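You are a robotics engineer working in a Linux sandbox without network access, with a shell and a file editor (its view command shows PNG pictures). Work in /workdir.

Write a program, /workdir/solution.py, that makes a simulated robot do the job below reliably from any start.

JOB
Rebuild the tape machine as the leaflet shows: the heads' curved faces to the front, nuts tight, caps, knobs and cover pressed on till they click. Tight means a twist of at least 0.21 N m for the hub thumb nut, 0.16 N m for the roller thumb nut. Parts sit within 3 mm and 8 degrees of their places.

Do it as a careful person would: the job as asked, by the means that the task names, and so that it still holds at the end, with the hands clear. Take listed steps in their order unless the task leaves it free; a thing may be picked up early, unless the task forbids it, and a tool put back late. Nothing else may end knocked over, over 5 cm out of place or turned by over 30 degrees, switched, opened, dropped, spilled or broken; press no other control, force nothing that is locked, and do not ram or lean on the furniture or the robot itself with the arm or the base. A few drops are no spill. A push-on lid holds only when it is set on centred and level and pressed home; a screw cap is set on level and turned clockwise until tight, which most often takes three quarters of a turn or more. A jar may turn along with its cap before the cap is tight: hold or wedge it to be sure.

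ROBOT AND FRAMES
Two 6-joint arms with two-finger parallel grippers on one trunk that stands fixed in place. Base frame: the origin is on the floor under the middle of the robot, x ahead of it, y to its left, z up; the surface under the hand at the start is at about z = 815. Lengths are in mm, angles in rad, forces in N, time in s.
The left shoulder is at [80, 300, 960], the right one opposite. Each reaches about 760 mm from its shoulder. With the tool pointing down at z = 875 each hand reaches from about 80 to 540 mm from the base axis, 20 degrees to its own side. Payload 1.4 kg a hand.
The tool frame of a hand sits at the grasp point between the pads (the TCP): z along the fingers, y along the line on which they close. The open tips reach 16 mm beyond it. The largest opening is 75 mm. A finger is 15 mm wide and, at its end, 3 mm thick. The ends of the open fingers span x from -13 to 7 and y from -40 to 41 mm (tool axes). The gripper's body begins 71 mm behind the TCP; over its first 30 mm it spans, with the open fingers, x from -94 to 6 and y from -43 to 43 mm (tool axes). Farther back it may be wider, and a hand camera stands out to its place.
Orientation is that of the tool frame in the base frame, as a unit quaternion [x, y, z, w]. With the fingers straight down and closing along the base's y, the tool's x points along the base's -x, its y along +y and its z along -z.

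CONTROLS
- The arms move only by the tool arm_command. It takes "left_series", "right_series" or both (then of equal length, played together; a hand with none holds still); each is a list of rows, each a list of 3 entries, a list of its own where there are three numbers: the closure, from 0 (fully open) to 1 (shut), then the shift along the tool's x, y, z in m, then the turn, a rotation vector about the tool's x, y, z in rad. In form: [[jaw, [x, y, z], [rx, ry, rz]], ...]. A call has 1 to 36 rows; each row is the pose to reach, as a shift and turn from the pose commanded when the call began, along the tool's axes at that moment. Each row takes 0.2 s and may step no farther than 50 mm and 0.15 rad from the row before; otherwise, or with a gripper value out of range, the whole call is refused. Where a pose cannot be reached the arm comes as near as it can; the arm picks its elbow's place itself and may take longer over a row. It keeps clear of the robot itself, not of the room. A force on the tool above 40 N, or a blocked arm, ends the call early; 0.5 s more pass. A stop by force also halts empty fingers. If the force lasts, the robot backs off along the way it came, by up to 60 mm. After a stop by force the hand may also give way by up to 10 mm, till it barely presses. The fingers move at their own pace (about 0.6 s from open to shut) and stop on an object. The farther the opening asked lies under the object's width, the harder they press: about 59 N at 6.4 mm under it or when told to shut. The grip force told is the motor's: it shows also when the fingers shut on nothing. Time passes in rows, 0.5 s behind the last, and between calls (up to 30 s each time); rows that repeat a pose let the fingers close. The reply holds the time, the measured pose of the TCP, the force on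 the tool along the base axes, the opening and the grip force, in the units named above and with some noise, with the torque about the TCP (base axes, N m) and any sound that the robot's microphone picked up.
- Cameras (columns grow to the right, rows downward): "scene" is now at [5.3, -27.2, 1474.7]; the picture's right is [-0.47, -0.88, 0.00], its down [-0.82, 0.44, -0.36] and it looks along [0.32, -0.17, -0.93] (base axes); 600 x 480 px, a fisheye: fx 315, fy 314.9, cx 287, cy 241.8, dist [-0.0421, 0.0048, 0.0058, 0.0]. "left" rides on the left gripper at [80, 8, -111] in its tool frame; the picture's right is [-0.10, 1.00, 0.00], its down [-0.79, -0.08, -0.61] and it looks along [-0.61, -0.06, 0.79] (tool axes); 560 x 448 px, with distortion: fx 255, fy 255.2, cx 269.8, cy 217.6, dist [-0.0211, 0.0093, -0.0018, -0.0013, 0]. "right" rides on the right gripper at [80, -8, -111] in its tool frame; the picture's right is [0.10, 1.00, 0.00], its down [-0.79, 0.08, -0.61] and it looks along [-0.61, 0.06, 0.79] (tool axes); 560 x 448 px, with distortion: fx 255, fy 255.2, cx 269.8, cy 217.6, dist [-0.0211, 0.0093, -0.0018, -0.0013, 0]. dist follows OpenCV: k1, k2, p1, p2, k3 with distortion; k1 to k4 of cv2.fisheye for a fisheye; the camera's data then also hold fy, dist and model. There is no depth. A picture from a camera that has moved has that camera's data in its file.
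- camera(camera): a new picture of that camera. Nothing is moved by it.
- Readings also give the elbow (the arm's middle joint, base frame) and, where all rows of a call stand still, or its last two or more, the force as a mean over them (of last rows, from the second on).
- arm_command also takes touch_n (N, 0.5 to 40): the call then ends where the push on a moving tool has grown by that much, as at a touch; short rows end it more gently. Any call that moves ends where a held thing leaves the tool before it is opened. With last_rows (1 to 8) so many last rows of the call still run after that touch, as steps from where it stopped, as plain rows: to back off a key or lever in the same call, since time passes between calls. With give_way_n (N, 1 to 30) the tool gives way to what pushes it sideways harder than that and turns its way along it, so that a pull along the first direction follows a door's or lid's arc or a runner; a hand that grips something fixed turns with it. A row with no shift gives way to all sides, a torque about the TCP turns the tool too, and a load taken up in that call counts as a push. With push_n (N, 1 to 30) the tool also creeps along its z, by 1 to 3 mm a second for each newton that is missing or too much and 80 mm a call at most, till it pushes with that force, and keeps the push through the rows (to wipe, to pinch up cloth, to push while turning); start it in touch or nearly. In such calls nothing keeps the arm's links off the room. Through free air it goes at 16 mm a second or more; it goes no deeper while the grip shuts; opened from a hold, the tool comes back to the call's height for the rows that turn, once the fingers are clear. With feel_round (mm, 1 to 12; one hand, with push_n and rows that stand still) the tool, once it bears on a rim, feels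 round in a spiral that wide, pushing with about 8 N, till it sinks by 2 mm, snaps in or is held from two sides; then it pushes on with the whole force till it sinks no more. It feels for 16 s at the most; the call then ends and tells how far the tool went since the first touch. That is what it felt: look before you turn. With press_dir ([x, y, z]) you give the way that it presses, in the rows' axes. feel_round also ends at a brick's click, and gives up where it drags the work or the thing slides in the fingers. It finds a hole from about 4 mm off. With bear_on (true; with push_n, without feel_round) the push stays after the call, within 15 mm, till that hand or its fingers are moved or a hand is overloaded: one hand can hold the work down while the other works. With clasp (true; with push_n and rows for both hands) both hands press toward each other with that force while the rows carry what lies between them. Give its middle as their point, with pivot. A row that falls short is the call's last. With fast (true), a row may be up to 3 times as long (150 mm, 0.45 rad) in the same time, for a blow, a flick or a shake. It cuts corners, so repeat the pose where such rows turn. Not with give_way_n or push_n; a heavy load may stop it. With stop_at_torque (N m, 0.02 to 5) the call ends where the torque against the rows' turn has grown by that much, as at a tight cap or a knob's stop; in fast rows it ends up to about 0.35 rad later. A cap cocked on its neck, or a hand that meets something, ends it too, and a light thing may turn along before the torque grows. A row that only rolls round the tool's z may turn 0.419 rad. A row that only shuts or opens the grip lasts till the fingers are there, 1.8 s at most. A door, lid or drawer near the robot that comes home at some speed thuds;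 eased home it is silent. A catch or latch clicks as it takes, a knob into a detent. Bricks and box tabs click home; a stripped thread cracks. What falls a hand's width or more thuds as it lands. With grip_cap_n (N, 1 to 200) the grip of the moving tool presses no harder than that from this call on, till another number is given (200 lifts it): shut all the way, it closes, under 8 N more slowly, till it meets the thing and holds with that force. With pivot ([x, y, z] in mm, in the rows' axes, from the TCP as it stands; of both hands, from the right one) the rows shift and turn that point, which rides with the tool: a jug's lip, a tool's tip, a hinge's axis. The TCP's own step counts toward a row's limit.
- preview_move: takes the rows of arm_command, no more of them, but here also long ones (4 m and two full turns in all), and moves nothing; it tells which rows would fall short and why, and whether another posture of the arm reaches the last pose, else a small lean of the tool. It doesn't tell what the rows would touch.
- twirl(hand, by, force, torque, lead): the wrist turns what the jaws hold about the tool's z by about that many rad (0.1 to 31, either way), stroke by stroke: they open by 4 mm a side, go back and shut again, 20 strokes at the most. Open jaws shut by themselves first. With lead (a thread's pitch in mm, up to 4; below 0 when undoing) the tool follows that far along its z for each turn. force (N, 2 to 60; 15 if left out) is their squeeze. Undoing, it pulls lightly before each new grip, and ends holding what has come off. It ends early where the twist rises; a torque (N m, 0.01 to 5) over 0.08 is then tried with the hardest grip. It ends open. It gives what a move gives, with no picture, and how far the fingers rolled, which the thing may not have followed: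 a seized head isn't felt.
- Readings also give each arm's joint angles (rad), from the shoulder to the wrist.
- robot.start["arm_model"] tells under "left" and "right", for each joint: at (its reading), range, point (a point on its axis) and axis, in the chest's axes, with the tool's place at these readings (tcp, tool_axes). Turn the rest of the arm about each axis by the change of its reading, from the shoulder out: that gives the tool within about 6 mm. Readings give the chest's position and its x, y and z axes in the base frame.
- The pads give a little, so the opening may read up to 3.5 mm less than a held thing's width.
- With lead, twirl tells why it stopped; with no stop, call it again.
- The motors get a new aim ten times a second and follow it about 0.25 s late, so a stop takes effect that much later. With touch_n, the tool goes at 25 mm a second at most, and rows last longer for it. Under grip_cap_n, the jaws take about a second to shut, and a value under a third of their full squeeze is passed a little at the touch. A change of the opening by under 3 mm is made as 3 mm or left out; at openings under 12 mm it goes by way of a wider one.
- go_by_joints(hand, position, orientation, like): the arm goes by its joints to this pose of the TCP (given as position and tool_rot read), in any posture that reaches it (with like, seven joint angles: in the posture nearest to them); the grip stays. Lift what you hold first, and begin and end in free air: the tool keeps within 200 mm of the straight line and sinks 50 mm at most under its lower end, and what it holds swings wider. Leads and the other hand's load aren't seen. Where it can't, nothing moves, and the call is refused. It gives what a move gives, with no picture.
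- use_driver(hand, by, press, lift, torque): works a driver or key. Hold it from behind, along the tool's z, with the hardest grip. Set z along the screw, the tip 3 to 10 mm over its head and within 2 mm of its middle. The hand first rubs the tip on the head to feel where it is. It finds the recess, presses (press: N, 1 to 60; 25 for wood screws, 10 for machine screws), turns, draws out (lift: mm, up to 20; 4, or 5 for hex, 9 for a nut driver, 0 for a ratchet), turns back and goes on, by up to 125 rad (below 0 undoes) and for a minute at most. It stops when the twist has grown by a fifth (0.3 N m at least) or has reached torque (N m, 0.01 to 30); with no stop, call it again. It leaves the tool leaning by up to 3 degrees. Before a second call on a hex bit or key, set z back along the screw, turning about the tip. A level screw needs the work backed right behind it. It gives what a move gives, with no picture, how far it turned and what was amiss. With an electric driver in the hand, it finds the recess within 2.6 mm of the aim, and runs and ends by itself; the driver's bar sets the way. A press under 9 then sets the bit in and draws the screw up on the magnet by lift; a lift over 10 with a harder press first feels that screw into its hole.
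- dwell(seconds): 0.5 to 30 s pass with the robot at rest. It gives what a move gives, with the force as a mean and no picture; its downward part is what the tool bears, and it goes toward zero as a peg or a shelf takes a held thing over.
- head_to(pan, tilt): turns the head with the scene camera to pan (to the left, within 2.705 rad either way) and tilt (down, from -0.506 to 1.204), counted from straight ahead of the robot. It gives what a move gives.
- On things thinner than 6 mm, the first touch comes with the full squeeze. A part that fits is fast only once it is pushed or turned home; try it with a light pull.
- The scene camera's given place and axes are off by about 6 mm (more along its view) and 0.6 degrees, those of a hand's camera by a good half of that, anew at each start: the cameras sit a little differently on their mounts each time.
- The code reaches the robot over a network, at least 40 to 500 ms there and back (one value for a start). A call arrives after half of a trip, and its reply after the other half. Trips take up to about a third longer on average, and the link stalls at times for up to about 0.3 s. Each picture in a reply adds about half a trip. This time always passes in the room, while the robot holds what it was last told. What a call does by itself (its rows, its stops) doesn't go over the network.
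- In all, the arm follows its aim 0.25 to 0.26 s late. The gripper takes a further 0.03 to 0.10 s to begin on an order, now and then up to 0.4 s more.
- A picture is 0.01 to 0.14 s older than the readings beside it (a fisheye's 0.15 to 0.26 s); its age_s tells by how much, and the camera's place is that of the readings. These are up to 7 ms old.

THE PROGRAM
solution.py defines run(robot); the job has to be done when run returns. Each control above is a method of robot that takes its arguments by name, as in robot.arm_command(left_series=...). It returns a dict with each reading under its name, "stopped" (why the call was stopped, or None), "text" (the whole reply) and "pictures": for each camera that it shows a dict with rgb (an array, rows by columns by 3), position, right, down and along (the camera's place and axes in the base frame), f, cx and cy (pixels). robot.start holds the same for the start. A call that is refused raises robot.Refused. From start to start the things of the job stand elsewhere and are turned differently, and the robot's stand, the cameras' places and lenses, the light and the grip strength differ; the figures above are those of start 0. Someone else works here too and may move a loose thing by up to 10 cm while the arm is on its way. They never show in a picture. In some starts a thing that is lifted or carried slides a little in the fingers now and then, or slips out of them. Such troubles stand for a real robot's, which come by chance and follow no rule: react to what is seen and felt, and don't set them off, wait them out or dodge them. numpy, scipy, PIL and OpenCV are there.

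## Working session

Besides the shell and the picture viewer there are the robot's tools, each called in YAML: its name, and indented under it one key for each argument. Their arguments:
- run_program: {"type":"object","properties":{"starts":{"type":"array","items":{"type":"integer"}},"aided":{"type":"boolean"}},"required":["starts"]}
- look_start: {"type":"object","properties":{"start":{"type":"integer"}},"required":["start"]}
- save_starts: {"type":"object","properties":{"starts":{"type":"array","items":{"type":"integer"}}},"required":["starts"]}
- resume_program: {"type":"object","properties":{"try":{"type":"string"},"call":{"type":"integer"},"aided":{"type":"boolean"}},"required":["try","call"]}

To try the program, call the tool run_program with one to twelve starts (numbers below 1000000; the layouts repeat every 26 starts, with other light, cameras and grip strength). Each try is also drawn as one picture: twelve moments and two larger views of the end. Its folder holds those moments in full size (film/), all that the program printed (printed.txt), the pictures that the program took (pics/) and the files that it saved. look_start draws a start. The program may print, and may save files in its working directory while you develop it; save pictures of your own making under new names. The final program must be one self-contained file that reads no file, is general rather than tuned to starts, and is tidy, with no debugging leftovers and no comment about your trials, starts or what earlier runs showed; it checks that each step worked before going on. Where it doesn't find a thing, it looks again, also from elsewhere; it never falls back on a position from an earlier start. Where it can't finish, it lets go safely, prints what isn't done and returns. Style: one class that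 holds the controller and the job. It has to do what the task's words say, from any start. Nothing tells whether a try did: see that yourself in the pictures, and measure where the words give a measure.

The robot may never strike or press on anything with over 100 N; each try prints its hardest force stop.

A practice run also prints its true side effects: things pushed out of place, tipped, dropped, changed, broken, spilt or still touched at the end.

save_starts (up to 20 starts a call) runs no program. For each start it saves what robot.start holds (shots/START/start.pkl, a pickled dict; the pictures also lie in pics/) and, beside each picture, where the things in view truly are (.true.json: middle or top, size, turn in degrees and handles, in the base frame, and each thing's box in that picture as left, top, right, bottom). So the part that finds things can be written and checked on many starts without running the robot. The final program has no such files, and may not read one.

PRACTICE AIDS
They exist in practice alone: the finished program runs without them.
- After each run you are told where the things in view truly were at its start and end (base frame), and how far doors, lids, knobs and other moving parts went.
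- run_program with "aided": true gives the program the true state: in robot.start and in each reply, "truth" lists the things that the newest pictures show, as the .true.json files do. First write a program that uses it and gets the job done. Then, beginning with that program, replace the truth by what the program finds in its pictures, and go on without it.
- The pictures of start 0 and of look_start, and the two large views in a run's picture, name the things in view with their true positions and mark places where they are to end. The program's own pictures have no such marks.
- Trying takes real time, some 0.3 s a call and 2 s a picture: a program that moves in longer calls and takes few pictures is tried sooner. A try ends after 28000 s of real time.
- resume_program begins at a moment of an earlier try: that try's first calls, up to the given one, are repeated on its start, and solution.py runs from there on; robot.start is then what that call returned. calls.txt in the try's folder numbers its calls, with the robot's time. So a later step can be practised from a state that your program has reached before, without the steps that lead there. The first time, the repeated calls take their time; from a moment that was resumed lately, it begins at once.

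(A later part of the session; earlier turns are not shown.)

```bash
cd /workdir/dev; cp final_040.py ../solution.py; cat src/10_head.py src/20_geom.py
```

```text
"""Rebuild the tape machine as its leaflet shows.

Everything is worked out in the deck's frame: origin in the middle of the top panel, x to the back, y to the left,
z up, lengths in mm.  The cameras find their own poses from the deck's edges; those poses calibrate the arms, and the
same pictures tell where a part stands or how it sits in the fingers.
"""
from contextlib import suppress

import cv2
import numpy as np
from scipy.ndimage import gaussian_filter, gaussian_filter1d
from scipy.spatial import cKDTree
from scipy.spatial.transform import Rotation


class Record:
    """A bundle of named values."""

    def __init__(self, **values):
        vars(self).update(values)


HANDS = ("left", "right")
UP = np.array([0.0, 0.0, 1.0])

# The machine.
PANEL_HEIGHT = 815.0
TABLE = -75.0
DECK_HALF = np.array([125.0, 200.0])
DECK_CORNERS = np.array([(x, y, 0.0) for x in (-125, 0, 125) for y in (-200, 0, 200)])
SPINDLES, GUIDES, SHAFTS = ((55, 115), (55, -115)), ((-45, 155), (-45, -155)), ((-98, 125), (-98, 70))
CAPSTAN, PINCH_POST = (-28, -88), (-66, -94)
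POSTS = [  # places, radius, height
    (SPINDLES, 4, 52), (GUIDES, 4, 30), (SHAFTS, 3, 15), ([CAPSTAN], 4, 26), ([PINCH_POST], 4, 32),
    ([(-40, y) for y in (-40, -28, -6, 6, 28, 40)], 2.5, 13)]


def new_kind(**values):
    kind = Record(attitude=np.eye(4), waist=values["height"], **values)
    kind.upright = kind
    return kind


def round_kind(name, paints, fit, bore, *outline, grip=None, floor=0.0, torque=0.0, pitch=0.0):
    """A turned part.  Its outline runs from foot to top, as (radius, height, 1 where a crease shows)."""
    radius, height = np.max(outline, 0)[:2]
    top = (bore, height - 3, 0) if outline[-1][0] == bore else (0, height, 0)
    return new_kind(name=name, paints=paints, fit=fit, bore=bore, profile=np.array([(bore, 3, 0), (bore, 0, 1), *outline, top], float),
                    box=None, radius=float(radius), height=float(height), grip=grip or 2.0 * radius, floor=floor, torque=torque, pitch=pitch)


def box_kind(name, paints, fit, deep, wide, height):
    return new_kind(name=name, paints=paints, fit=fit, box=(deep, wide), radius=np.hypot(deep, wide), height=height, floor=0.0)


# Its parts, with the paints of top and side.  A head has its curved face toward its own -x.
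KINDS = {kind.name: kind for kind in (
    box_kind("erase head", ("red", "red"), "loose", 11.5, 12, 23),
    box_kind("record head", ("blue", "blue"), "loose", 11.5, 12, 23),
    box_kind("playback head", ("green", "green"), "loose", 11.5, 12, 23),
    box_kind("head cover", ("cream", "cream"), "click", 20.5, 53.5, 34),
    round_kind("pinch roller", ("black", "black"), "loose", 4.2,
               (16, 0, 0), (18, 2, 0), (18, 18, 0), (16, 20, 0), (9.3, 20, 1), (4.2, 20, 1)),
    round_kind("capstan sleeve", ("brass", "brass"), "loose", 4.05,
               (7.6, 0, 1), (8, 0.4, 0), (8, 23.6, 0), (7.6, 24, 0), (4.05, 24, 1)),
    round_kind("roller thumb nut", ("brass", "brass"), "screw", 4.05,
               (8, 0, 1), (8, 4.5, 0), (12.6, 4.5, 0), (13, 4.9, 0), (13, 14.8, 0), (11.8, 16, 0), (4.05, 16, 1),
               floor=3.5, torque=0.16, pitch=1.4),
    round_kind("guide roller", ("white", "white"), "loose", 4.1,
               (14, 0, 1), (14, 4, 1), (12.35, 5.5, 0), (12.35, 14.5, 0), (14, 16, 0), (14, 20, 1), (4.1, 20, 1)),
    round_kind("roller cap", ("yellow", "yellow"), "click", 4.1, (9.7, 0, 0), (10, 0.3, 0), (10, 12.5, 0), (8.8, 14, 0)),
    round_kind("reel table", ("black", "steel"), "loose", 4.1,
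               (27, 0, 1), (28, 1, 0), (28, 12.3, 0), (25.8, 12.3, 1), (25.8, 14, 0)),
    round_kind("hub adaptor", ("orange", "orange"), "loose", 4.05,
               (24, 0, 1), (24, 3.5, 1), (19, 3.5, 1), (19, 22.6, 1), (16, 26, 1), (4.05, 26, 1), grip=38.0, floor=4.0),
    round_kind("hub thumb nut", ("black", "black"), "screw", 4.1,
               (9, 0, 1), (9, 4.6, 0), (15.5, 4.6, 0), (16, 5.1, 0), (16, 14.5, 0), (14.5, 16, 0), (4.1, 16, 1),
               floor=3.5, torque=0.21, pitch=1.2),
    round_kind("level knob", ("steel", "black"), "click", 3.1, (11.5, 0, 1), (12, 0.5, 0), (12, 17.5, 0), (10.55, 20, 1)))}
SAME_BOTH_WAYS = ("pinch roller", "capstan sleeve", "guide roller")
HEAD_HOLES, HEAD_SEAM, COVER_WALL = ((3, 6), (3, -6)), 10.0, 3.0
PAINTS = {  # brightness, redness and greenness against the table's, and the spread of each
    "black": (-0.9, 0.48, -0.04, 0.35, 0.12, 0.04), "black shade": (-1.25, 0.15, -0.03, 0.45, 0.2, 0.04),
    "blue": (0, -0.25, -0.07, 0.2, 0.15, 0.04), "blue shade": (-0.9, -0.5, -0.05, 0.3, 0.2, 0.04),
    "brass": (-0.16, 1.3, 0.12, 0.3, 0.4, 0.1), "brass shade": (-0.75, 0.8, 0.14, 0.3, 0.45, 0.1),
    "cream": (0.6, 0.57, -0.02, 0.15, 0.08, 0.03), "cream shade": (0.03, 0.57, -0.01, 0.3, 0.12, 0.03),
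    "green": (-0.1, 0.33, 0.36, 0.2, 0.12, 0.12), "green shade": (-0.9, 0, 0.3, 0.3, 0.2, 0.12),
    "orange": (0.04, 1.55, 0.04, 0.2, 0.35, 0.06), "orange shade": (-0.5, 1.9, 0.03, 0.3, 0.4, 0.08),
    "red": (-0.13, 1.3, -0.41, 0.2, 0.3, 0.12), "red shade": (-0.85, 1.05, -0.48, 0.3, 0.35, 0.15),
    "steel": (0.2, 0.49, -0.04, 0.28, 0.12, 0.03), "steel shade": (-0.45, 0.15, -0.03, 0.35, 0.2, 0.03),
    "white": (0.58, 0.43, -0.05, 0.15, 0.08, 0.03), "white shade": (0.2, 0.43, -0.05, 0.3, 0.1, 0.03),
    "yellow": (0.25, 1.2, 0.23, 0.15, 0.35, 0.08), "yellow shade": (-0.15, 1.25, 0.26, 0.25, 0.4, 0.1)}
HEAD_HUES = {"erase head": (0, 0.15, -1), "record head": (0, -0.6, 0), "playback head": (0, 0, 1)}
BARE_TABLE, ANY_PAINT = (-0.05, 0, 0, 0.2, 0.05, 0.02), (-0.2, 0.5, 0, 0.7, 0.6, 0.15)
SHADOWS = [(-0.5, 0.03, 0, 0.25, 0.06, 0.02), (-1.2, 0.23, 0, 0.25, 0.06, 0.03)]
CASE_PAINTS = [(-0.5, 0.7, -0.1, 0.45, 0.28, 0.03), (-0.8, 0.42, -0.03, 0.35, 0.14, 0.03), (0.3, 0.6, -0.03, 0.13, 0.07, 0.02)]
LEAFLET_STEPS = [  # what goes where, and at which height its foot comes to rest
    ("erase head", [(-43, 34)], 4), ("record head", [(-43, 0)], 4), ("playback head", [(-43, -34)], 4),
    ("pinch roller", [PINCH_POST], 0), ("capstan sleeve", [CAPSTAN], 0), ("roller thumb nut", [PINCH_POST], 20),
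    ("head cover", [(-40, 0)], 0), ("guide roller", GUIDES, 0), ("roller cap", GUIDES, 21), ("reel table", SPINDLES, 0),
    ("hub adaptor", SPINDLES, 14), ("hub thumb nut", SPINDLES, 40), ("level knob", SHAFTS, 2)]
COUNTS = {name: len(places) for name, places, _ in LEAFLET_STEPS}
SEATS = {name: [(*place, height) for place in places] for name, places, height in LEAFLET_STEPS}
COVER = KINDS["head cover"]

# The arms.
FULL_OPENING = 75.0
SHELF = (163, 420, 778, 855)   # under the shoulders: its front, half width, foot and top in the base frame
BODY = [[0, 0, 0, 155, 426, 0, 800, 855], [66, 300, 0, 0, 0, 49, 855, 1010], [66, -300, 0, 0, 0, 49, 855, 1010]]
BODY_GUARDS = np.array([(81, 0, -123, 24), (-50, 0, -140, 39)] + [   # balls on the hand that the robot keeps off its body
    (x, side * y, z, radius) for side in (1, -1)
    for x, y, z, radius in ((-3, 37, 0, 23), (-10, 25, -20, 31), (-5, 49, -54, 26), (-83, 49, -61, 25), (99, 19, -124, 8))])
CAMERA_MOUNTS = {"left": (80.2, 8.2, -110.2, -0.4958, -0.5474, 1.6025),
                 "right": (80.2, -8.2, -110.2, -0.5332, -0.4838, 1.4165)}
ARM_ERRORS = np.r_[[12.0] * 3, [0.03] * 3,               # shoulder's place and turn
                   [0.03] * 6,                           # joint zeros
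                   [0.006] * 4,                          # sag under the arm's weight
                   [2.5] * 3, [0.005] * 3,               # camera on its mount
                   [0.7] * 3]                            # link lengths
HEADINGS = np.arange(-24, 24) * np.pi / 24
PITCHES = np.arange(-6, 11) / 10
STYLES = sorted((  # ways to grip: leaning sideways, off the middle, high up, with little room round the part, coming in aslant
    Record(lean=lean, shift=shift, shallow=shallow, spare=spare, slant=slant,
           cost=12 * abs(lean) + 3.5 * abs(shift) ** 1.5 + 3 * shallow + (spare < 10) + 0.5 * slant)
    for lean in (0, 0.1, -0.1, 0.2, -0.2, 0.3, -0.3, 0.42, -0.42) for shift in (0, 0.5, -0.5, 1, -1) for shallow in (False, True)
    for spare, slant in ((14, 0), (7, 0), (7, 0.8))), key=lambda style: style.cost)
STRAIGHTEST_ELBOW = 0.25
JOINT_STIFFNESS = np.array([80.0, 80.0, 80.0, 10.0, 10.0, 10.0])   # N m per rad
DITHER = np.array([0.005, 0.009, -0.011, 0.008, 0.006, 0.006])
CLIMB_STEPS = np.array([(7 * np.cos(slope) * np.cos(way), 7 * np.cos(slope) * np.sin(way), 7 * np.sin(slope), *turn)
                        for turn in [(0, 0, 0), *np.eye(3) * 0.04, *np.eye(3) * -0.04]
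                        for slope, count in ((np.pi / 2, 1), (0.9, 8), (0.05, 8)) for way in np.arange(count) * np.pi / 4])
SEARCH_SPOTS = np.stack(np.meshgrid(*[np.linspace(-8, 8, 65)] * 2, indexing="ij"), -1)
NEIGHBOURS = np.array([(x, y, 0.0) for x in (0, -1, 1) for y in (0, -1, 1)])
SIZE_DOUBT = 0.008
LEAST_GAP = 1.5
SPOOL_RADIUS = 89.0
SUNK_IN = 2.4
PECK_DEPTH = 14.0
ARC_STEP = 0.05
RELAY_COST = 6.0
HANDY_COST = 8.0
RAKE_PITCHES = (-0.62, -1.05, -1.45)   # of the fingers against the lying cover; it is picked up with the first
RAKE_WIDTH = 2 * COVER.box[0]
RAKE_GAP, RAKE_LEAD = 4.0, 5.0         # under the rake, and between it and the part as it is let down
PAD = np.array([-2.0, 0.0, 7.0])       # the point of the tool that a held part turns about
LEAST_PITCH, MOST_PITCH = -0.65, 0.88  # of a hand that grips something on the ground
QUARTER = np.pi / 2
JOINT_PLAY = np.array([0.0012, 0.0008, 0.0008, 0.0015, 0.0015, 0.002])


# ---------------------------------------------------------------------------------------------------------- geometry

def unit(v):
    return v / (np.linalg.norm(v, axis=-1, keepdims=True) + 1e-12)


def wrap(angle):
    return (angle + np.pi) % (2 * np.pi) - np.pi


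def vectors(*coordinates):
    return np.stack(np.broadcast_arrays(*coordinates), -1).astype(float)


def about(axis, angle):
    """Rotation matrices about the x (0), y (1) or z (2) axis."""
    angle = np.asarray(angle, float)
    matrix = np.zeros(angle.shape + (3, 3))
    i, j = (axis + 1) % 3, (axis + 2) % 3
    matrix[..., axis, axis] = 1
    matrix[..., i, i] = matrix[..., j, j] = np.cos(angle)
    matrix[..., j, i], matrix[..., i, j] = np.sin(angle), -np.sin(angle)
    return matrix


def pose(place=(0, 0, 0), axes=np.eye(3)):
    place, axes = np.asarray(place, float), np.asarray(axes, float)
    matrix = np.zeros(np.broadcast_shapes(place.shape[:-1], axes.shape[:-2]) + (4, 4))
    matrix[..., :3, :3], matrix[..., :3, 3], matrix[..., 3, 3] = axes, place, 1
    return matrix


def inverse(frame):
    axes = np.swapaxes(frame[..., :3, :3], -1, -2)
    return pose(-(axes @ frame[..., :3, 3:])[..., 0], axes)


def carried(frame, points):
    """Points given in a frame, in the coordinates that the frame itself is given in."""
    return points @ np.swapaxes(frame[..., :3, :3], -1, -2) + frame[..., None, :3, 3]


def raised(frame, height):
    return pose(np.multiply.outer(height, UP)) @ frame


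def from_twist(twist):
    twist = np.asarray(twist, float)
    axes = Rotation.from_rotvec(twist[..., 3:].reshape(-1, 3)).as_matrix()
    return pose(twist[..., :3], axes.reshape(twist.shape[:-1] + (3, 3)))


def to_twist(frame):
    turn = Rotation.from_matrix(frame[..., :3, :3].reshape(-1, 3, 3)).as_rotvec() if frame.size else np.zeros(0)
    return np.concatenate([frame[..., :3, 3], turn.reshape(frame.shape[:-2] + (3,))], -1)


def between(first, last, shares):
    """Poses on the straight way from one pose to another."""
    return first @ from_twist(np.multiply.outer(shares, to_twist(inverse(first) @ last)))


def tool_axes(heading, pitch):
    """Fingers down, then tipped by pitch toward heading; they close on a level line."""
    return about(2, heading) @ about(1, np.pi - np.asarray(pitch))


def heading_of(frame):
    return np.arctan2(frame[..., 1, 0], frame[..., 0, 0])


def pitch_of(hold):
    return np.arctan2(-hold[2, 0], -hold[2, 2])


def circle(count):
    angle = np.arange(count) * 2 * np.pi / count
    return vectors(np.cos(angle), np.sin(angle), 0)


# -------------------------------------------------------------------------------------------------------- kinematics
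# An arm's angles are: swing, shoulder, elbow, wrist pitch, wrist yaw, roll.

def arm_frames(arm, angles, stretch=np.zeros(3)):
    """The tool's pose, and the places of shoulder, elbow and the two wrist joints, in the base frame."""
    swing = about(2, angles[..., 0])
    slopes = np.cumsum(angles[..., 1:4], -1)
    joints = [arm.foot + swing[..., 0] * arm.shoulder]
    for i, sense in enumerate((1, 1, -1)):
        link = swing @ about(1, slopes[..., i])
        joints.append(joints[-1] + link[..., 2] * sense * (arm.links[i] + stretch[..., i, None]))
    axes = link @ about(0, angles[..., 4]) @ about(2, angles[..., 5]) @ about(1, np.pi)
    return pose(joints[-1] + axes @ arm.hand_offset, axes), np.stack(joints, -2)


def arm_angles(arm, tool):
    """The angles that bring the tool to a pose, or as near as the stretched arm gets."""
    wrist = tool[..., :3, 3] - tool[..., :3, :3] @ arm.hand_offset - arm.foot
    swing = np.arctan2(wrist[..., 1], wrist[..., 0])
    axes = about(2, -swing) @ tool[..., :3, :3] @ about(1, np.pi)
    slope = np.arctan2(axes[..., 0, 2], axes[..., 2, 2])
    upper, fore, last = arm.links
    out = np.hypot(wrist[..., 0], wrist[..., 1]) - arm.shoulder + last * np.sin(slope)
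    high = wrist[..., 2] + last * np.cos(slope)
    elbow = np.arccos(np.clip((out ** 2 + high ** 2 - upper ** 2 - fore ** 2) / (2 * upper * fore), -1, 1))
    shoulder = np.arctan2(out, high) - np.arctan2(fore * np.sin(elbow), upper + fore * np.cos(elbow))
    return np.stack([swing, shoulder, elbow, slope - shoulder - elbow, -np.arcsin(np.clip(axes[..., 1, 2], -1, 1)),
                     np.arctan2(axes[..., 1, 0], axes[..., 1, 1])], -1)


def angle_errors(angles, errors):
    """How far the joints truly stand from their readings: zero offsets, and sag by the levers of the arm's weight."""
    upper, fore, wrist = np.moveaxis(np.sin(np.cumsum(angles[..., 1:4], -1)), -1, 0)
    at_wrist = -2.0 * wrist
    at_elbow = at_wrist + 4.5 * fore
    at_yaw = -np.sin(angles[..., 4]) * np.sqrt(1 - wrist ** 2)
    return errors[..., 6:12] + vectors(0, errors[..., 12] * 0.4 * (at_elbow + 8 * upper - 8),
                                       errors[..., 13] * 0.6 * (at_elbow - 4), errors[..., 14] * at_wrist,
                                       errors[..., 15] * at_yaw, 0)


def arm_base(arm, errors):
    return arm.base @ pose(arm.foot) @ from_twist(errors[..., :6]) @ pose(-arm.foot)


def true_tool(arm, angles, errors=None):
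    """The tool's pose in the deck's frame when the joints read these angles."""
    errors = arm.errors if errors is None else errors
    return arm_base(arm, errors) @ arm_frames(arm, angles + angle_errors(angles, errors), errors[..., 22:25])[0]


def true_mount(arm, errors):
    return pose(errors[..., :3]) @ arm.mount @ from_twist(errors * (0, 0, 0, 1, 1, 1))


def angles_for(arm, tool):
    """The joint readings at which the tool truly has this pose."""
    model = Record(**{**vars(arm), "links": arm.links + arm.errors[22:25]})
    true = arm_angles(model, inverse(arm_base(arm, arm.errors)) @ tool)
    return true - angle_errors(true - angle_errors(true, arm.errors), arm.errors)


def joint_room(arm, angles):
    """How far the nearest joint is from the end of its range.  A stretched elbow counts by the reach that it has left."""
    return np.minimum(np.minimum(angles - arm.limits[0], arm.limits[1] - angles).min(-1),
                      0.8 * (angles[..., 2] ** 2 - STRAIGHTEST_ELBOW ** 2))


def within_reach(arm, angles):
    bent = np.maximum(STRAIGHTEST_ELBOW - angles[..., 2:3], 0)
    return np.clip(angles + bent * (0, -0.49, 1, -0.51, 0, 0), *arm.limits)


def body_room(arm, angles):
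    """How far the hand is from where the robot would hold it off its own body."""
    guards = carried(arm_frames(arm, angles)[0], BODY_GUARDS[:, :3])
    return (distances(guards, BODY, 70) - BODY_GUARDS[:, 3]).min(-1)
```

```bash
cd /workdir/dev; cat src/50_class.py
```

```text
class TapeMachineJob:
    """The controller of both arms and the job they do."""

    def __init__(self, robot):
        self.robot = robot
        self.arms = {hand: self.describe_arm(hand) for hand in HANDS}
        self.parts, self.lost = [], set()
        self.fixtures = machine_solids() + [block(0, 0, 2000, 2000, TABLE - 100, TABLE)]
        self.table = self.fixtures[-1]
        self.deck = self.shelf = self.working = self.spots = self.sharpness = self.surveyed = self.bare_panel = None
        self.clicked = False
        self.note_readings(robot.start)
        for arm in self.arms.values():
            arm.aim = arm.told = arm.reading

    # ------------------------------------------------------------------------------------------------------ readings

    def describe_arm(self, hand):
        start = self.robot.start
        model = start["arm_model"][hand]
        used = [0, 1, 3, 4, 5, 6]
        points = np.array(model["point"])[used] + start["chest position"]
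        axes = unit(np.array(model["axis"])[used])
        tool = pose(np.add(model["tcp"], start["chest position"]),
                    Rotation.from_matrix(np.transpose(model["tool_axes"])).as_matrix())
        wrist = points[4] + axes[4] * ((points[5] - points[4]) @ axes[4])
        arm = Record(hand=hand, side=1 if hand == "left" else -1, foot=np.r_[points[0, :2], points[1, 2]],
                     shoulder=np.linalg.norm((points[1] - points[0])[:2]),
                     links=np.linalg.norm(np.diff([*points[1:4], wrist], axis=0), axis=1),
                     hand_offset=(tool[:3, 3] - wrist) @ tool[:3, :3], mount=from_twist(CAMERA_MOUNTS[hand]),
                     base=pose((0, 0, -PANEL_HEIGHT)), errors=0 * ARM_ERRORS, spread=np.diag(ARM_ERRORS ** 2),
                     sightings=[], finger_sightings=[], offset=np.eye(4), jaw=FULL_OPENING, load=None, width=0.0,
                     rows=[], bias=np.eye(4), fell_short=False, viewpoints=None, last_view=None, setbacks=[])
        senses = np.sign([axes[0, 2], 1, 1, 1, axes[4] @ np.cross(axes[3], points[3] - wrist), -axes[5] @ tool[:3, 2]])
        ends = np.array(model["range"])[used].T - np.array(model["at"])[used]
        arm.limits = np.sort(arm_angles(arm, tool) + senses * ends, axis=0)
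        arm.limits[0, 2] = STRAIGHTEST_ELBOW
        return arm

    def note_readings(self, reply):
        for hand, arm in self.arms.items():
            arm.reading = pose(reply[hand + "_position"], Rotation.from_quat(reply[hand + "_tool_rot"]).as_matrix())
            arm.angles = arm_angles(arm, arm.reading)
            arm.opening = reply[hand + "_gripper_width"]
            arm.force, arm.moment = np.array(reply[hand + "_contact_force"]), np.array(reply[hand + "_moment"])
        self.clicked |= any(sound in reply["text"].partition("heard")[2] for sound in ("snap", "click"))
        return reply

    @staticmethod
    def tool(arm):
        return arm.offset @ true_tool(arm, arm.angles)

    @staticmethod
    def aimed(arm):
        """Where the tool would truly be if the arm stood just as it was last told."""
        return true_tool(arm, arm_angles(arm, arm.aim))

    @staticmethod
    def relaxed(arm):
        """The pose to ask for to take all strain off the arm."""
        return true_tool(arm, arm.angles)

    def distance_to(self, arm, goal):
        return np.linalg.norm((goal - self.tool(arm))[:3, 3])

    def holder(self):
        return next((arm for arm in self.arms.values() if arm.load), None)

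    def held_pose(self, arm):
        return self.tool(arm) @ arm.load.in_hand

    @staticmethod
    def load_points(arm):
        return arm.load and carried(arm.load.in_hand, part_hull(arm.load.kind))

    # -------------------------------------------------------------------------------------------------------- motion

    def send(self, arm, aims, wait=True, may_stop=False, **options):
        """Play poses of the base frame, one a row.  Without wait they are kept back, to go out with the next ones.

        Returns whether the robot stopped short of their end.
        """
        arm.rows += [(float(1 - arm.jaw / FULL_OPENING), aim) for aim in aims]
        arm.aim = aims[-1]
        while wait and arm.rows:
            twists = to_twist(inverse(arm.told) @ np.array([aim for _, aim in arm.rows[:36]]))
            count = np.argmax(np.r_[np.linalg.norm(twists[:, 3:], axis=1), np.inf] > 2.95)
            rows, arm.rows = arm.rows[:count], arm.rows[count:]
            series = [[jaw, (twist[:3] / 1000).tolist(), twist[3:].tolist()] for (jaw, _), twist in zip(rows, twists)]
            try:
                reply = self.note_readings(self.robot.arm_command(**{arm.hand + "_series": series}, **options))
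            except self.robot.Refused as refusal:
                arm.rows, arm.aim = [], arm.told
                raise Trouble(f"a move was refused: {refusal}")
            arm.told = rows[-1][1]
            arm.fell_short |= "out of reach" in reply["text"]
            if "out of reach" in reply["text"]: say('  SHORT',reply["text"].partition("the arm can:")[2].split('\n')[0]) #DBG
            if reply["stopped"]:
                arm.rows, arm.aim, arm.told = [], arm.reading, arm.reading
                if may_stop:
                    return True
                raise Trouble(reply["stopped"])
        return False

    def follow(self, arm, path, pace=45.0, ending=(), **options):
        """Run through joint angles, given close together, at up to pace mm a row, easing in and out.

        The ending holds joint angles for rows that follow as they are.
        """
        aims = np.concatenate([[arm.aim], arm_frames(arm, within_reach(arm, path))[0]])
        steps = to_twist(inverse(aims[:-1]) @ aims[1:])
        costs = np.maximum(np.linalg.norm(steps[:, :3], axis=1) / pace,
                           np.linalg.norm(steps[:, 3:], axis=1) / np.minimum(0.4 if options.get("fast") else 0.14, pace / 200))
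        covered = np.r_[0, np.cumsum(costs + 1e-9)]
        speeds = np.r_[0.5, np.ones(max(0, int(np.ceil(covered[-1] - 1.35)))), 0.6, 0.25]
        marks = np.interp(np.cumsum(speeds) / speeds.sum() * covered[-1], covered, np.arange(len(covered)))
        index = np.minimum(marks.astype(int), len(steps) - 1)
        rows = aims[index] @ from_twist(steps[index] * (marks - index)[:, None])
        return self.send(arm, np.concatenate([rows, arm_frames(arm, within_reach(arm, np.reshape(ending, (-1, 6))))[0]]), **options)

    def move_straight(self, arm, goal, pace=25.0, shake=False, **options):
        """With shake, a dying shake at the end frees the joints from their friction."""
        path = angles_for(arm, between(self.aimed(arm), goal, np.linspace(0.1, 1, 10)))
        ending = path[-1] + np.outer([1.5, 1.5, -1.1, -1.1, 0.8, 0.8, -0.5, -0.5, 0.25, 0], DITHER) if shake else ()
        return self.follow(arm, path, pace, ending, **options)

    def note_bias(self, arm):
        """Note by how much the arm's aim lies off its tool, while that stands in free air."""
        arm.bias = self.aimed(arm) @ inverse(self.tool(arm))

    def shift(self, arm, goal, pace=12.0, **options):
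        """Move by as much as the tool truly is from a goal."""
        self.note_bias(arm)
        return self.move_straight(arm, arm.bias @ goal, pace, **options)

    def settle(self, arm, goal, tolerance):
        """Bring the tool to a pose in free air, exactly above all in x and y."""
        for attempt in range(4):
            miss = (goal - self.tool(arm))[:3, 3]
            say('    settle',miss) #DBG
            if np.hypot(*miss[:2]) < tolerance and abs(miss[2]) < 4 or attempt == 3:
                return
            self.shift(arm, between(self.tool(arm), goal, 0.8 if attempt else 1.0), shake=True)

    def set_jaw(self, arm, opening, **options):
        arm.jaw = float(np.clip(opening, 0, FULL_OPENING))
        return self.send(arm, np.array([arm.aim] * 2), **options)

    @staticmethod
    def parking_angles(arm):
        return arm_angles(arm, pose(arm.foot + about(2, 1.45 * arm.side) @ (250, 0, 35), tool_axes(1.45 * arm.side, 0)))

    # ------------------------------------------------------------------------------------------ pictures, calibration

    def take_picture(self, camera):
        picture = self.robot.camera(camera=camera)["pictures"][camera]
        axes = Rotation.from_matrix(np.transpose([picture["right"], picture["down"], picture["along"]])).as_matrix()
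        image = np.asarray(picture["rgb"], np.float32)
        return Record(image=image, told=pose(picture["position"], axes), hidden=np.zeros(image.shape[:2], np.uint8),
                      focal=np.array([picture["f"], picture.get("fy", picture["f"])]),
                      centre=np.array([picture["cx"], picture["cy"]]), fisheye=picture.get("model") == "fisheye",
                      distortion=np.array(picture.get("dist", np.zeros(5)), float), located=False, doubt=np.full(3, 10.0), arm=None)

    @staticmethod
    def camera_pose(arm, angles, errors):
        return true_tool(arm, angles, errors) @ true_mount(arm, errors[..., 16:22])

    def camera_slopes(self, arm, angles):
        """The camera's poses at these readings, and how each moves with each of the arm's errors."""
        nudges = np.vstack([0 * ARM_ERRORS, np.diag(ARM_ERRORS * 1e-3)])
        poses = self.camera_pose(arm, angles[:, None], arm.errors + nudges)
        slopes = to_twist(inverse(poses[:, :1]) @ poses[:, 1:]) / (ARM_ERRORS * 1e-3)[:, None]
        return poses[:, 0], np.swapaxes(slopes, 1, 2)

    @staticmethod
    def play_spread(slopes):
        by_play = slopes[..., 6:12] * JOINT_PLAY
        return by_play @ np.swapaxes(by_play, -1, -2) + np.diag([0.2] * 3 + [0.0007] * 3) ** 2

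    def calibrate(self, arm):
        """Fit the arm's errors to all the camera poses that the deck has shown."""
        angles, seen, spreads = (np.reshape([sighting[i] for sighting in arm.sightings], (-1, *shape))
                                 for i, shape in enumerate([(6,), (4, 4), (6, 6)]))
        for _ in range(3):
            poses, slopes = self.camera_slopes(arm, angles)
            misses = to_twist(inverse(poses) @ seen)
            weights = np.linalg.inv(spreads + self.play_spread(slopes))
            weights /= 1 + (np.einsum("ni,nij,nj->n", misses, weights, misses) * (len(angles) > 6) / 40)[:, None, None]
            information = np.diag(ARM_ERRORS ** -2.0) + np.einsum("nia,nij,njb->ab", slopes, weights, slopes)
            pull = np.einsum("nia,nij,nj->a", slopes, weights, misses) - arm.errors / ARM_ERRORS ** 2
            if arm.finger_sightings:
                mounts, spreads_of_mounts = zip(*arm.finger_sightings)
                weight = np.linalg.inv(np.mean(spreads_of_mounts, 0) + np.diag([0.3] * 3 + [0.002] * 3) ** 2)
                information[16:22, 16:22] += weight
                pull[16:22] += weight @ (np.median(mounts, 0) - arm.errors[16:22])
            arm.spread = np.linalg.inv(information)
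            arm.errors = arm.errors + arm.spread @ pull

    def locate(self, view, spread):
        """Correct a view's pose by the deck's edges.  Returns the fit, or None where too little of the deck shows."""
        def deck_for(twist):
            return view.pose @ inverse(from_twist(twist)) @ inverse(view.pose)

        edges, fit = deck_edges(view.pose[:3, 3]), None
        edges = edges[unblocked(edges[:, :3], view.pose[:3, 3], self.solids(fixed=False), 2)]
        if np.sqrt(np.trace(spread[3:, 3:])) + np.sqrt(np.trace(spread[:3, :3])) / 400 < 0.03:
            fit = fit_edges(view, lambda eye: edges, deck_for, spread * 4)
        if fit is None or fit.seen > 60 and fit.share < 0.6:
            wider = spread + np.diag([2.5] * 3 + [0.006] * 3) ** 2
            fit = fit_edges(view, lambda eye: edges, deck_for, wider * 4, search_edges(view, edges, deck_for, wider))
        fit = fit if fit.hits >= 50 and fit.share >= 0.6 else None
        if fit:
            view.pose = view.pose @ from_twist(fit.values)
        ahead = view.pose[:3, :3] @ np.c_[np.eye(3), np.cross(np.eye(3), 140 * UP).T]
        view.doubt = np.sqrt(np.diag(ahead @ (fit.spread if fit else spread * 4) @ ahead.T))
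        view.located = bool(fit) and (view.fisheye or view.doubt.max() < 0.8)
        return fit

    def sight_fingers(self, arm, view):
        """Learn from the fingers' outlines how the camera sits on its hand."""
        view.pose = np.eye(4)
        edges = finger_edges(arm.opening)
        fit = fit_edges(view, lambda eye: edges, lambda errors: inverse(true_mount(arm, errors)),
                        np.diag(ARM_ERRORS[16:22] * 1.3) ** 2, arm.errors[16:22], reaches=(14, 10, 6, 4, 2, 2))
        if fit.share > 0.7:
            arm.finger_sightings.append((fit.values, fit.spread))
            self.calibrate(arm)

    def look(self, arm):
        """A picture from a hand, with the camera's and the tool's true poses."""
        view = self.take_picture(arm.hand)
        angles = arm_angles(arm, view.told @ inverse(arm.mount))
        if arm.load is None and arm.opening > 30 and len(arm.finger_sightings) < 5:
            self.sight_fingers(arm, view)
        (camera,), (slopes,) = self.camera_slopes(arm, angles[None])
        view.arm, view.pose, view.tool = arm, arm.offset @ camera, arm.offset @ true_tool(arm, angles)
        view.hidden = outlines(view, [carried(view.tool, body) for body in gripper_bodies(arm.opening)], 3)
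        if arm.load:
            hull = carried(view.tool @ arm.load.in_hand, part_hull(arm.load.kind))
            view.hidden |= outlines(view, [np.vstack([hull, hull - 6 * UP])], 6)
        expected = view.pose
        fit = self.locate(view, slopes @ arm.spread @ slopes.T + self.play_spread(slopes))
        if fit:
            view.tool = view.pose @ inverse(expected) @ view.tool
            arm.sightings.append((angles, view.pose, np.linalg.inv(fit.information + np.diag([1e-3] * 3 + [10] * 3))))
            self.calibrate(arm)
        view.angles, view.fit, arm.offset, arm.last_view = angles, fit, view.tool @ inverse(true_tool(arm, angles)), view
        return view

    def look_with_head(self, pan, tilt):
        self.note_readings(self.robot.head_to(pan=float(pan), tilt=float(tilt)))
        self.note_readings(self.robot.dwell(seconds=0.5))
        view = self.take_picture("scene")
        view.pose = view.told if self.deck is None else inverse(self.deck) @ view.told
        return view

    def find_deck(self):
        """Look about for the machine and make its frame the frame of all work."""
        pattern = np.full((76, 116, 3), (55, 100, 140), np.float32)
        for colour, x, y, deep, wide in (((130, 80, 55), 0, 0, 125, 200), ((170, 168, 155), 0, 0, 125, 188),
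                                         ((170, 125, 25), -40, 0, 17, 50), ((235, 230, 190), 60, 0, 15, 55)):
            pattern[round(38 + (x - deep) / 4):round(38 + (x + deep) / 4),
                    round(58 + (y - wide) / 4):round(58 + (y + wide) / 4)] = colour
        for pan, tilt in ((0, 0.95), (0.5, 0.95), (-0.5, 0.95), (0, 0.6)):
            view = self.look_with_head(pan, tilt)
            grid, matches = plan_grid((0, -800), (1000, 800), 4, PANEL_HEIGHT), []
            for turn in np.arange(-0.6, 0.61, 0.04):
                points = grid @ about(2, turn).T
                match = cv2.matchTemplate(sample(view.image, project(view, points)), pattern, cv2.TM_CCOEFF_NORMED)
                row, column = np.unravel_index(np.argmax(match), match.shape)
                matches.append((match.max(), pose(points[row + 38, column + 58], about(2, turn))))
            view.pose = inverse(max(matches, key=lambda match: match[0])[1]) @ view.told
            if self.locate(view, np.diag([8] * 3 + [0.015] * 3) ** 2):
                deck = view.told @ inverse(view.pose)
                self.deck = pose((*deck[:2, 3], PANEL_HEIGHT), about(2, heading_of(deck)))
                for arm in self.arms.values():
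                    arm.base = inverse(self.deck)
                self.shelf = self.find_shelf(view)
                self.fixtures.append(self.shelf)
                return
        raise Trouble("the tape machine was not found")

    def find_shelf(self, view):
        """The robot's shelf as a solid, placed by its front edge in a picture."""
        def base_for(values):
            return inverse(self.deck) @ pose(vectors(values[..., 0], 0, 0), about(2, values[..., 1]))

        front, wide, foot, top = SHELF
        edges = straight_edge((front, -260, top), (front, 260, top), 120, (1, 0, 0))
        fit = max((fit_edges(view, lambda eye: edges, base_for, np.diag([8, 0.015]) ** 2, (x, 0), reaches=(3, 3, 2))
                   for x in (0, -6, 6, -12, 12)), key=lambda fit: fit.hits)
        base = base_for(fit.values * (fit.share > 0.8))
        return block(*base[:2, 3], front, wide, foot - PANEL_HEIGHT, top - PANEL_HEIGHT, heading_of(base))
```

```bash
cd /workdir/dev; cat src/60_plan.py src/80_job.py
```

```text
    # ------------------------------------------------------------------------------------------------------ planning

    def solids(self, without=None, fixed=True):
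        return self.fixtures * fixed + [solid for part in self.parts if part is not without and part.in_hand is None
                                        for solid in part_solids(part.kind, part.pose)]

    def solids_at_turn(self, part):
        """The solids as they will stand when the leaflet comes to a part."""
        names = list(SEATS)
        turn = names.index(part.kind.name)
        return (self.fixtures + [solid for name in names[:turn] for seat in SEATS[name] for solid in part_solids(KINDS[name], pose(seat))]
                + [solid for other in self.parts if other is not part and other.in_hand is None and names.index(other.kind.name) >= turn
                   for solid in part_solids(other.kind, other.pose)])

    def reaches(self, places):
        """How far places are from each arm's foot, on the level."""
        return np.array([np.linalg.norm((places - carried(arm.base, arm.foot[None]))[:, :2], axis=1) for arm in self.arms.values()])

    def walls(self):
        return [solid for solid in self.fixtures if solid[7] > TABLE + 30 and solid[4] > 100]

    @staticmethod
    def clearance(arm, angles, opening, solids, load=None, most=12.0):
        """How near the arm, the hand and points that it carries come to any solid.  Fingertips may go nearer to tops."""
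        tools = true_tool(arm, angles)
        fingers = FINGER_POINTS[:, :3] + vectors(0, np.multiply.outer(opening, FINGER_POINTS[:, 3] / 2), 0)
        points = carried(tools, fingers) + np.outer(FINGER_POINTS[:, 2] > -1, 3 * UP)
        if load is not None:
            points = np.concatenate([points, carried(tools, load) + 3 * UP], -2)
        joints = carried(arm.base, arm_frames(arm, angles)[1])
        links = np.einsum("lj,njk->nlk", [[0, 1, 0, 0], [0, .6, .4, 0], [0, .3, .7, 0], [0, 0, 1, 0], [0, 0, 0, 1]], joints)
        gaps = distances(np.concatenate([carried(tools, HAND_BALLS[:, :3]), links], -2), solids, most + 45)
        return np.min([distances(points, solids, most).min(-1), (gaps - np.r_[HAND_BALLS[:, 3], [45] * 5]).min(-1),
                       body_room(arm, angles) - 1], 0)

    def rate(self, arm, tools, outs, openings, solids, limits=np.inf):
        """The cost of having the tool at poses and of leaving them by the ways out; endless where it is over the limits.

        A posture in which something has just gone wrong costs more, so that another one is tried.
        """
        angles, away = angles_for(arm, tools), angles_for(arm, pose(outs) @ tools)
        room = np.minimum(joint_room(arm, angles), joint_room(arm, away))
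        costs = (np.maximum(0.3 - room, 0) / 0.13) ** 2 + 2 * (1 + tools[:, 2, 2]) + 0.15 * angles[:, 5] ** 2
        costs += sum(2 * np.exp(-4 * ((angles - setback) ** 2).sum(1)) for setback in arm.setbacks)
        open_ = np.flatnonzero((room > 0.03) & (costs < limits))
        gaps, openings = np.zeros(len(tools)), np.broadcast_to(openings, len(tools))
        gaps[open_] = 12
        for share in (0.0, 1.0, 0.3, 0.6):
            if len(open_):
                way = angles[open_] + share * (away - angles)[open_]
                gaps[open_] = np.minimum(gaps[open_], self.clearance(arm, way, openings[open_], solids))
                open_ = open_[gaps[open_] > LEAST_GAP]
        return np.where(gaps > LEAST_GAP, costs + (np.maximum(7 - gaps, 0) / 2.2) ** 2, np.inf)

    def picks(self, kind, frame, solids, most=1e3, styles=STYLES):
        """The best grips on a standing part, one for each hand and way of holding it."""
        heading, pitch = (a.ravel() for a in np.meshgrid(HEADINGS, PITCHES))
        sides = np.round(heading / (np.pi / 2), 2) % 4 * bool(kind.box)
        middle, best = frame[:3, 3] + kind.height / 2 * UP, {}
        for style in styles:
            limit = min([pick.cost + RELAY_COST for pick in best.values()] + [most])
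            if style.cost > limit - 3:
                break
            tools, outs, widths, firm = holds(kind, heading, pitch, style)
            openings = widths + style.spare + 3 * (sides % 1 > 0)
            extra = np.where(firm & (openings <= FULL_OPENING), style.cost + 3 * (sides % 1 > 0), np.inf)
            tools_there, outs = frame @ tools, outs @ frame[:3, :3].T
            for arm in self.arms.values():
                blind = ~unblocked(middle, (tools_there @ arm.mount)[:, :3, 3] + outs, self.walls())
                costs = self.rate(arm, tools_there, outs, openings, solids, limit - extra) + extra + 2 * blind
                for i in np.flatnonzero(costs < limit):
                    key = (arm.hand, sides[i], pitch[i], style.lean, style.shift, style.shallow)
                    if key not in best or costs[i] < best[key].cost:
                        best[key] = Record(arm=arm, cost=costs[i], hold=tools[i], out=outs[i], width=widths[i], blind=blind[i],
                                           opening=openings[i], shift=style.shift, weak=style.shallow or abs(style.shift) == 1,
                                           square=sides[i] % 1 == 0 and style.lean == 0)
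        return sorted(best.values(), key=lambda pick: pick.cost)

    def best_put(self, arm, hold, width, frames, rise, solids, extra=0.0):
        """Of a part's possible poses, the one that a hand with this hold sets it in best."""
        costs = self.rate(arm, frames @ hold, np.tile(rise * UP, (len(frames), 1)), width + 6, solids) + extra
        return Record(cost=costs.min(), frame=frames[np.argmin(costs)])

    def best_seating(self, arm, hold, width, kind, seat, solids):
        if kind is not kind.upright:
            return Record(cost=0 if abs((inverse(kind.attitude) @ hold)[2, 1]) < 0.1 else np.inf)
        yaws = {"head cover": [0, np.pi]}.get(kind.name, [0] if kind.box else HEADINGS)
        grazing = (max(0.0, pitch_of(hold) - 0.4) / 0.16) ** 2
        return self.best_put(arm, hold, width, seat @ pose(axes=about(2, yaws)), entry_height(seat) + 8, solids, grazing)

    def direct_move(self, picks, kind, seat, solids):
        """The cheapest of the grips that let a part be seated as it is held."""
        best = Record(cost=np.inf, pick=None, direct=True)
        for pick in picks:
            if pick.square and pick.cost < best.cost:
                cost = pick.cost + 9 * pick.weak + self.best_seating(pick.arm, pick.hold, pick.width, kind, seat, solids).cost
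                if cost < best.cost:
                    best = Record(cost=cost, pick=pick, direct=True)
        return best

    def free_spots(self, radius, solids, near, panel=True, count=12):
        """The best places on the table, and on the panel, to stand something of a radius on."""
        spots = np.vstack([plan_grid((-240, -440), (160, 441), 20, TABLE).reshape(-1, 3)]
                          + [plan_grid((-100, -170), (105, 171), 10, 0.0).reshape(-1, 3)] * panel)
        room = distances(spots + 2.5 * UP, [solid for solid in solids if solid[7] > 2 or TABLE < solid[7] < 0], 70)
        room = np.minimum(room, np.where(spots[:, 2] == 0, (DECK_HALF - (0, 12) - np.abs(spots[:, :2])).min(1) + 12,
                                         distances(spots + 5 * UP, self.fixtures[:1], 200) - 30)) - min(radius, 30)
        unseen = np.vstack([self.spots[~self.surveyed], 1e4 * UP])
        room[~self.on_table(spots, 80) | (spots[:, 2] < 0) & (cKDTree(unseen).query(spots)[0] < 40 + radius)] = 0
        reaches = self.reaches(spots)
        costs = (np.maximum((reaches.max(0) if panel else reaches.min(0)) - 440, 0) / 40 + np.maximum(30 - room, 0) / 6
                 + (spots[:, 2] < 0) + np.linalg.norm(spots - near, axis=1) / 300)
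        chosen = []
        for i in np.argsort(costs):
            if room[i] > 12 and len(chosen) < count and all(np.linalg.norm(spots[i] - other) > 280 / count ** 0.5 for other in chosen):
                chosen.append(spots[i])
        return np.reshape(chosen, (-1, 3))

    def waiting_places(self, part, seat, panel=True, raker=None, keep_free=()):
        """Poses from which a part is easily taken to its seat, or by a given hand as a rake, and what that costs."""
        kind, solids = part.kind, self.solids(without=part)
        spots = self.free_spots((kind.box or [kind.radius])[0] + 3, [*solids, *keep_free], seat[:3, 3], panel,
                                70 if kind.upright is COVER else 12)
        frames = pose(spots[:, None], about(2, HEADINGS[::2 if raker else 6] if kind.box else [0.0])).reshape(-1, 4, 4)
        hulls, low = carried(frames, part_hull(kind)), frames[:, 2, 3] < 0
        gaps = [distances(hulls + 2.5 * UP, [solid for solid in solids if solid[7] > level + 2]).min(1) for level in (TABLE, 0)]
        frames = frames[np.where(low, gaps[0] > 8, (gaps[1] > 8) & (np.abs(hulls[..., :2]) < DECK_HALF - (0, 13)).all((1, 2)))]
        if not len(frames):
            raise Trouble(f"there is no room to stand the {kind.name}")
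        if raker:
            plain = np.min([self.rake_costs(raker, frames, solids, pitch) for pitch in (0.0, 0.4)], (0, 2))
            far = 40 + self.reaches(frames[:, :3, 3])[HANDS.index(raker.hand)] / 10
            return frames, np.min([self.rake_costs(raker, frames, solids).min(1), 12 + plain, far], 0)
        onward = []
        for frame in frames:
            picks = self.picks(kind, frame, solids, styles=STYLES[:1])
            onward.append(min(self.direct_move(picks, kind, seat, solids).cost, 14 + picks[0].cost if picks else 30) + 0.5 * (frame[2, 3] < 0))
        turns = pose(axes=about(2, (0, 0.26, -0.26) if kind.box else HEADINGS[::2]))
        return (frames[:, None] @ turns).reshape(-1, 4, 4), np.repeat(onward, len(turns))

    def relay_move(self, part, picks, seat, **options):
        """The cheapest of the grips that let a part be stood in a waiting place."""
        best, solids = Record(cost=np.inf, pick=None, direct=False), self.solids(without=part)
        frames, onward = self.waiting_places(part, seat, **options)
        for pick in picks[:20]:
            if pick.cost + onward.min() < best.cost:
                put = self.best_put(pick.arm, pick.hold, pick.width, frames, part.kind.height + 10, solids, onward)
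                if pick.cost + put.cost < best.cost:
                    best = Record(cost=pick.cost + put.cost, pick=pick, direct=False, frame=put.frame)
        return best

    def plan_move(self, part, seat):
        """The grip for a part's next move: to its seat, or to a place from which it can be taken there better."""
        solids = self.solids(without=part)
        picks = self.picks(part.kind, part.pose, solids)
        plan, detour = self.direct_move(picks, part.kind, seat, solids), RELAY_COST * (1 + part.moves)
        if picks and picks[0].cost + detour + 2 < plan.cost:
            relay = self.relay_move(part, picks, seat)
            if relay.cost + detour < plan.cost:
                return relay
        return plan

    @staticmethod
    def climb(arm, path, height, gaps_at):
        """Lengthen a path of joint angles till the tool is at a height, each step as clear of things as can be."""
        for _ in range(50):
            tool = true_tool(arm, path[-1])
            if tool[2, 3] >= height:
                break
            options = angles_for(arm, pose(CLIMB_STEPS[:, :3]) @ tool @ from_twist(CLIMB_STEPS * (0, 0, 0, 1, 1, 1)))
            scores = (CLIMB_STEPS[:, 2] - 25 * np.abs(CLIMB_STEPS[:, 3:]).sum(1)
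                      - 100 * np.maximum(0.1 - joint_room(arm, options), 0))
            if np.argmax(scores) or gaps_at(options[:1])[0] < 10:
                scores += 2 * np.minimum(gaps_at(options), 10)
            path.append(options[np.argmax(scores)])

    def travel(self, arm, goal, jaw=None):
        """Take the tool to a pose through free air.  It comes from above, which leaves the joints the same lag each time.

        The jaws go to a new opening only when they have left the place where they stood.
        """
        jaw = arm.jaw if jaw is None else jaw
        solids, opening, load = self.solids(), max(jaw, arm.jaw, arm.opening), self.load_points(arm)

        def gaps_at(angles):
            return self.clearance(arm, np.asarray(angles), opening, solids, load, 22)

        up, down, best = [arm_angles(arm, arm.aim)], [angles_for(arm, goal)], (-np.inf, None, 0)
        self.climb(arm, down, goal[2, 3] + 12, gaps_at)
        for height in (-10, 50, 80, 105, 130, 160, 200, 250):
            for way in (up, down):
                self.climb(arm, way, height, gaps_at)
            crossing = np.linspace(up[-1], down[-1], 40)
            places, gaps = true_tool(arm, crossing)[:, :3, 3], gaps_at(crossing)
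            wanted = np.min([np.minimum(gaps[end] - 1 + 0.2 * np.linalg.norm((places - places[end])[:, :2], axis=1), 20)
                             for end in (0, -1)], 0)
            score = min((gaps - wanted).min(), 0) + 100 * min(gaps.min() - min(gaps[0], gaps[-1], 3), 0)
            if score > best[0]:
                best = (score, np.vstack([up, crossing, down[::-1]]), len(up))
            if score == 0:
                break
        _, path, risen = best
        gaps = gaps_at(path)
        if gaps[risen:].min() < min(gaps[0], gaps[-1], 1.5) - 1.5:
            raise Trouble("there is no free way for the hand")
        arm.offset, arm.fell_short, paces = np.eye(4), False, np.clip(2.2 * gaps, 10, 45)
        if jaw != arm.jaw:
            places = true_tool(arm, path)[:, :3, 3]
            away = np.argmax(np.r_[np.linalg.norm(places[:-1] - places[0], axis=1) > 25, True])
            self.follow(arm, path[:away], paces[:away], wait=False)
            arm.jaw, path, paces = jaw, path[away:], paces[away:]
        self.follow(arm, path, paces)
        if arm.fell_short or np.linalg.norm((arm.aim - arm.reading)[:3, 3]) > 12:
            arm.aim = arm.told = arm.reading
            self.move_straight(arm, goal, 12)

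    def use(self, arm):
        self.working = arm
        for other in self.arms.values():
            if other is not arm:
                self.park(other)

    def park(self, arm):
        goal = self.parking_angles(arm)
        if np.abs(arm.angles - goal).max() > 0.1:
            self.travel(arm, true_tool(arm, goal))

    # -------------------------------------------------------------------------------------------------------- the job

    def get_ready(self):
        """Find the machine and the parts, and let each arm learn its errors from pictures of the deck."""
        for arm in self.arms.values():
            self.follow(arm, np.linspace(arm.angles, self.parking_angles(arm), 25)[1:])
        self.find_deck()
        self.survey_with_head()
        for arm in self.arms.values():
            self.use(arm)
            foot = carried(arm.base, arm.foot[None])[0] * (1, 1, 0)
            distance, bearing = np.linalg.norm(foot), np.arctan2(-foot[1], -foot[0])
            for out, height, turn, pitch in ((480, 150, 0, 0.3), (440, 120, -0.7, 0.1), (400, 120, 0.7, -0.1)):
                place = foot * (1 - min(out, distance + (out - 480) * 0.75) / distance) + height * UP
                tools = pose(place, tool_axes(bearing + turn * arm.side, pitch + np.arange(10) * 0.06))
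                self.travel(arm, tools[np.argmax(joint_room(arm, angles_for(arm, tools)) > 0.03)])
                self.observe(self.look(arm))
            if len(arm.sightings) < 2:
                raise Trouble(f"the {arm.hand} hand's camera does not see the deck")

    def choose(self, kind, seats):
        """The part and the seat to go on with.  Where one is missing, look for it first.  One that was in hand is surely real."""
        if len(self.loose_parts(kind)) < (len(seats) if kind in self.lost else 1):
            self.take_stock(kind)

        def cost(part, seat):
            if part.seat is not None:
                return -np.inf if part.seat is seat else np.inf
            side = seat[1, 3] - np.mean([other[1, 3] for other in seats])
            return (-side * part.pose[1, 3] / 100 + 100 * part.moves - 800 * part.handled - 300 * min(part.sharpness, 0.3)
                    + 150 * (self.working.side * carried(self.deck, part.pose[None, :3, 3])[0, 1] < 0))

        return min(((part, seat) for part in self.loose_parts(kind) for seat in seats), key=lambda pair: cost(*pair))

    def advance(self, part, seat):
        """Take a part one move nearer to being fitted."""
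        if self.holder():
            self.stow(self.holder())
            return
        kind, off = part.kind, (part.pose - seat)[:3, 3]
        on_post = part.seat is seat and np.hypot(*off[:2]) < 1.5 and off[2] < (2.8 if kind is COVER else entry_height(seat) - 1)
        if on_post and kind.fit == "screw":
            part.seated = self.tighten(part)
            return
        if on_post and kind.fit == "click" and part.failures < 3:
            part.failures += 1
            part.seated = self.press_home(part)
            return
        if self.in_doubt(part):
            self.examine(part)
            return
        plan = self.plan_move(part, seat)
        say('==',kind.name,kind.attitude[2,:3].round().astype(int) if kind is not kind.upright else '',self.robot.t,len(self.robot.log),part.pose[:2,3].round(),plan.direct,plan.pick and (plan.pick.arm.hand,round(plan.pick.cost,1),round(plan.cost,1),'pitch',pitch_of(plan.pick.hold).round(1),'blind'*bool(plan.pick.blind))) #DBG
        if plan.pick is None:
            part.moves += 1
            part.passed_over = part.moves == 3 and not part.handled
            self.observe(self.look_at(part))
            if part.seat is None:
                part.handy, part.failures = False, 0
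                self.clear_awkward_parts()
            raise Trouble(f"no hand could take hold of the {kind.name}")
        if not self.approach(part, plan.pick):
            say('  changed',part.kind.name,part.pose[:2,3].round()) #DBG
            return
        self.pick_up(part, plan.pick)
        arm = plan.pick.arm
        if not plan.direct:
            self.put_down(arm, plan.frame)
        elif kind is not kind.upright:
            part.kind, part.in_hand, part.suspect = kind.upright, part.in_hand @ kind.attitude, True
            self.stow(arm)
        elif arm.opening < arm.width - 4 and not part.moves:
            self.stow(arm)
        else:
            self.set_on_post(arm, seat)
            part.failures = 0
            part.seated = self.sits_home(arm, part) and (kind.fit == "loose" or kind.fit == "click" and self.clicked)

    def free_hand(self, arm, keep, **options):
        """Stand a part that is still held in a safe place, unless it is of the kind to keep, and let go of anything else."""
        part = arm.load
        self.send(arm, arm.aim[None], may_stop=True)
        if part and arm.opening < 5:
            arm.load = None
            self.forget(part, part.pose, self.tool(arm))
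        elif part and part.kind is not keep:
            for seat in pose(SEATS[part.kind.name]):
                above = (self.held_pose(arm) - seat)[:3, 3]
                if np.hypot(*above[:2]) < 15 and above[2] < entry_height(seat) + 5:
                    self.move_straight(arm, raised(self.relaxed(arm), entry_height(seat) + 20 - above[2]), 12)
            self.stow(arm, **options)
        elif not part and arm.jaw == 0 and arm.opening > 5:
            self.set_jaw(arm, arm.opening + 9, wait=False)
            self.move_straight(arm, raised(self.aimed(arm), 25), 15)

    def recover(self, trouble, keep=None, **options):
        """Get ready to go on after a mishap."""
        if trouble:
            print(f"Trying again: {trouble}.")
            self.working.setbacks.append(self.working.angles)
        for arm in self.arms.values():
            for _ in range(3):
                with suppress(*MISHAPS):
                    self.free_hand(arm, keep, **options)
                    break

    def fit_all(self, kind, seats):
        """Fit the parts of one kind, trying again after each mishap."""
        for _ in range(20 * len(seats)):
            part, seat = self.choose(kind, seats)
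            try:
                self.advance(part, seat)
            except MISHAPS as trouble:
                say('  TROUBLE',self.robot.t,trouble if isinstance(trouble,Trouble) else traceback.format_exc()) #DBG
                if part.in_hand is not None:
                    part.suspect = True
                    self.lost.add(kind)
                self.recover(trouble)
            if part.seated:
                seats = [other for other in seats if other is not seat]
                for arm in self.arms.values():
                    arm.setbacks.clear()
            if not seats:
                return
        raise Trouble(f"the {kind.name} could not be fitted")

    def do_step(self, name, places, height):
        """One step of the leaflet.  Before the cover is given up as a rake, all that is left is looked over once more."""
        if KINDS[name] is COVER:
            self.survey_with_head()
            for part in self.parts:
                part.handy, part.failures = False, 0
            self.clear_awkward_parts()
        self.fit_all(KINDS[name], [pose((*place, height)) for place in places])

    def run(self):
        steps = list(LEAFLET_STEPS)
        try:
            self.get_ready()
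            self.clear_awkward_parts()
            while steps:
                self.do_step(*steps[0])
                steps.pop(0)
            print("The tape machine is rebuilt.")
        except MISHAPS as trouble:
            print(f"Stopped: {trouble}.  Not done: {', '.join(name for name, _, _ in steps)}.")
            self.recover(None)
        for arm in self.arms.values():
            with suppress(*MISHAPS):
                self.park(arm)


def run(robot):
    TapeMachineJob(robot).run()
```

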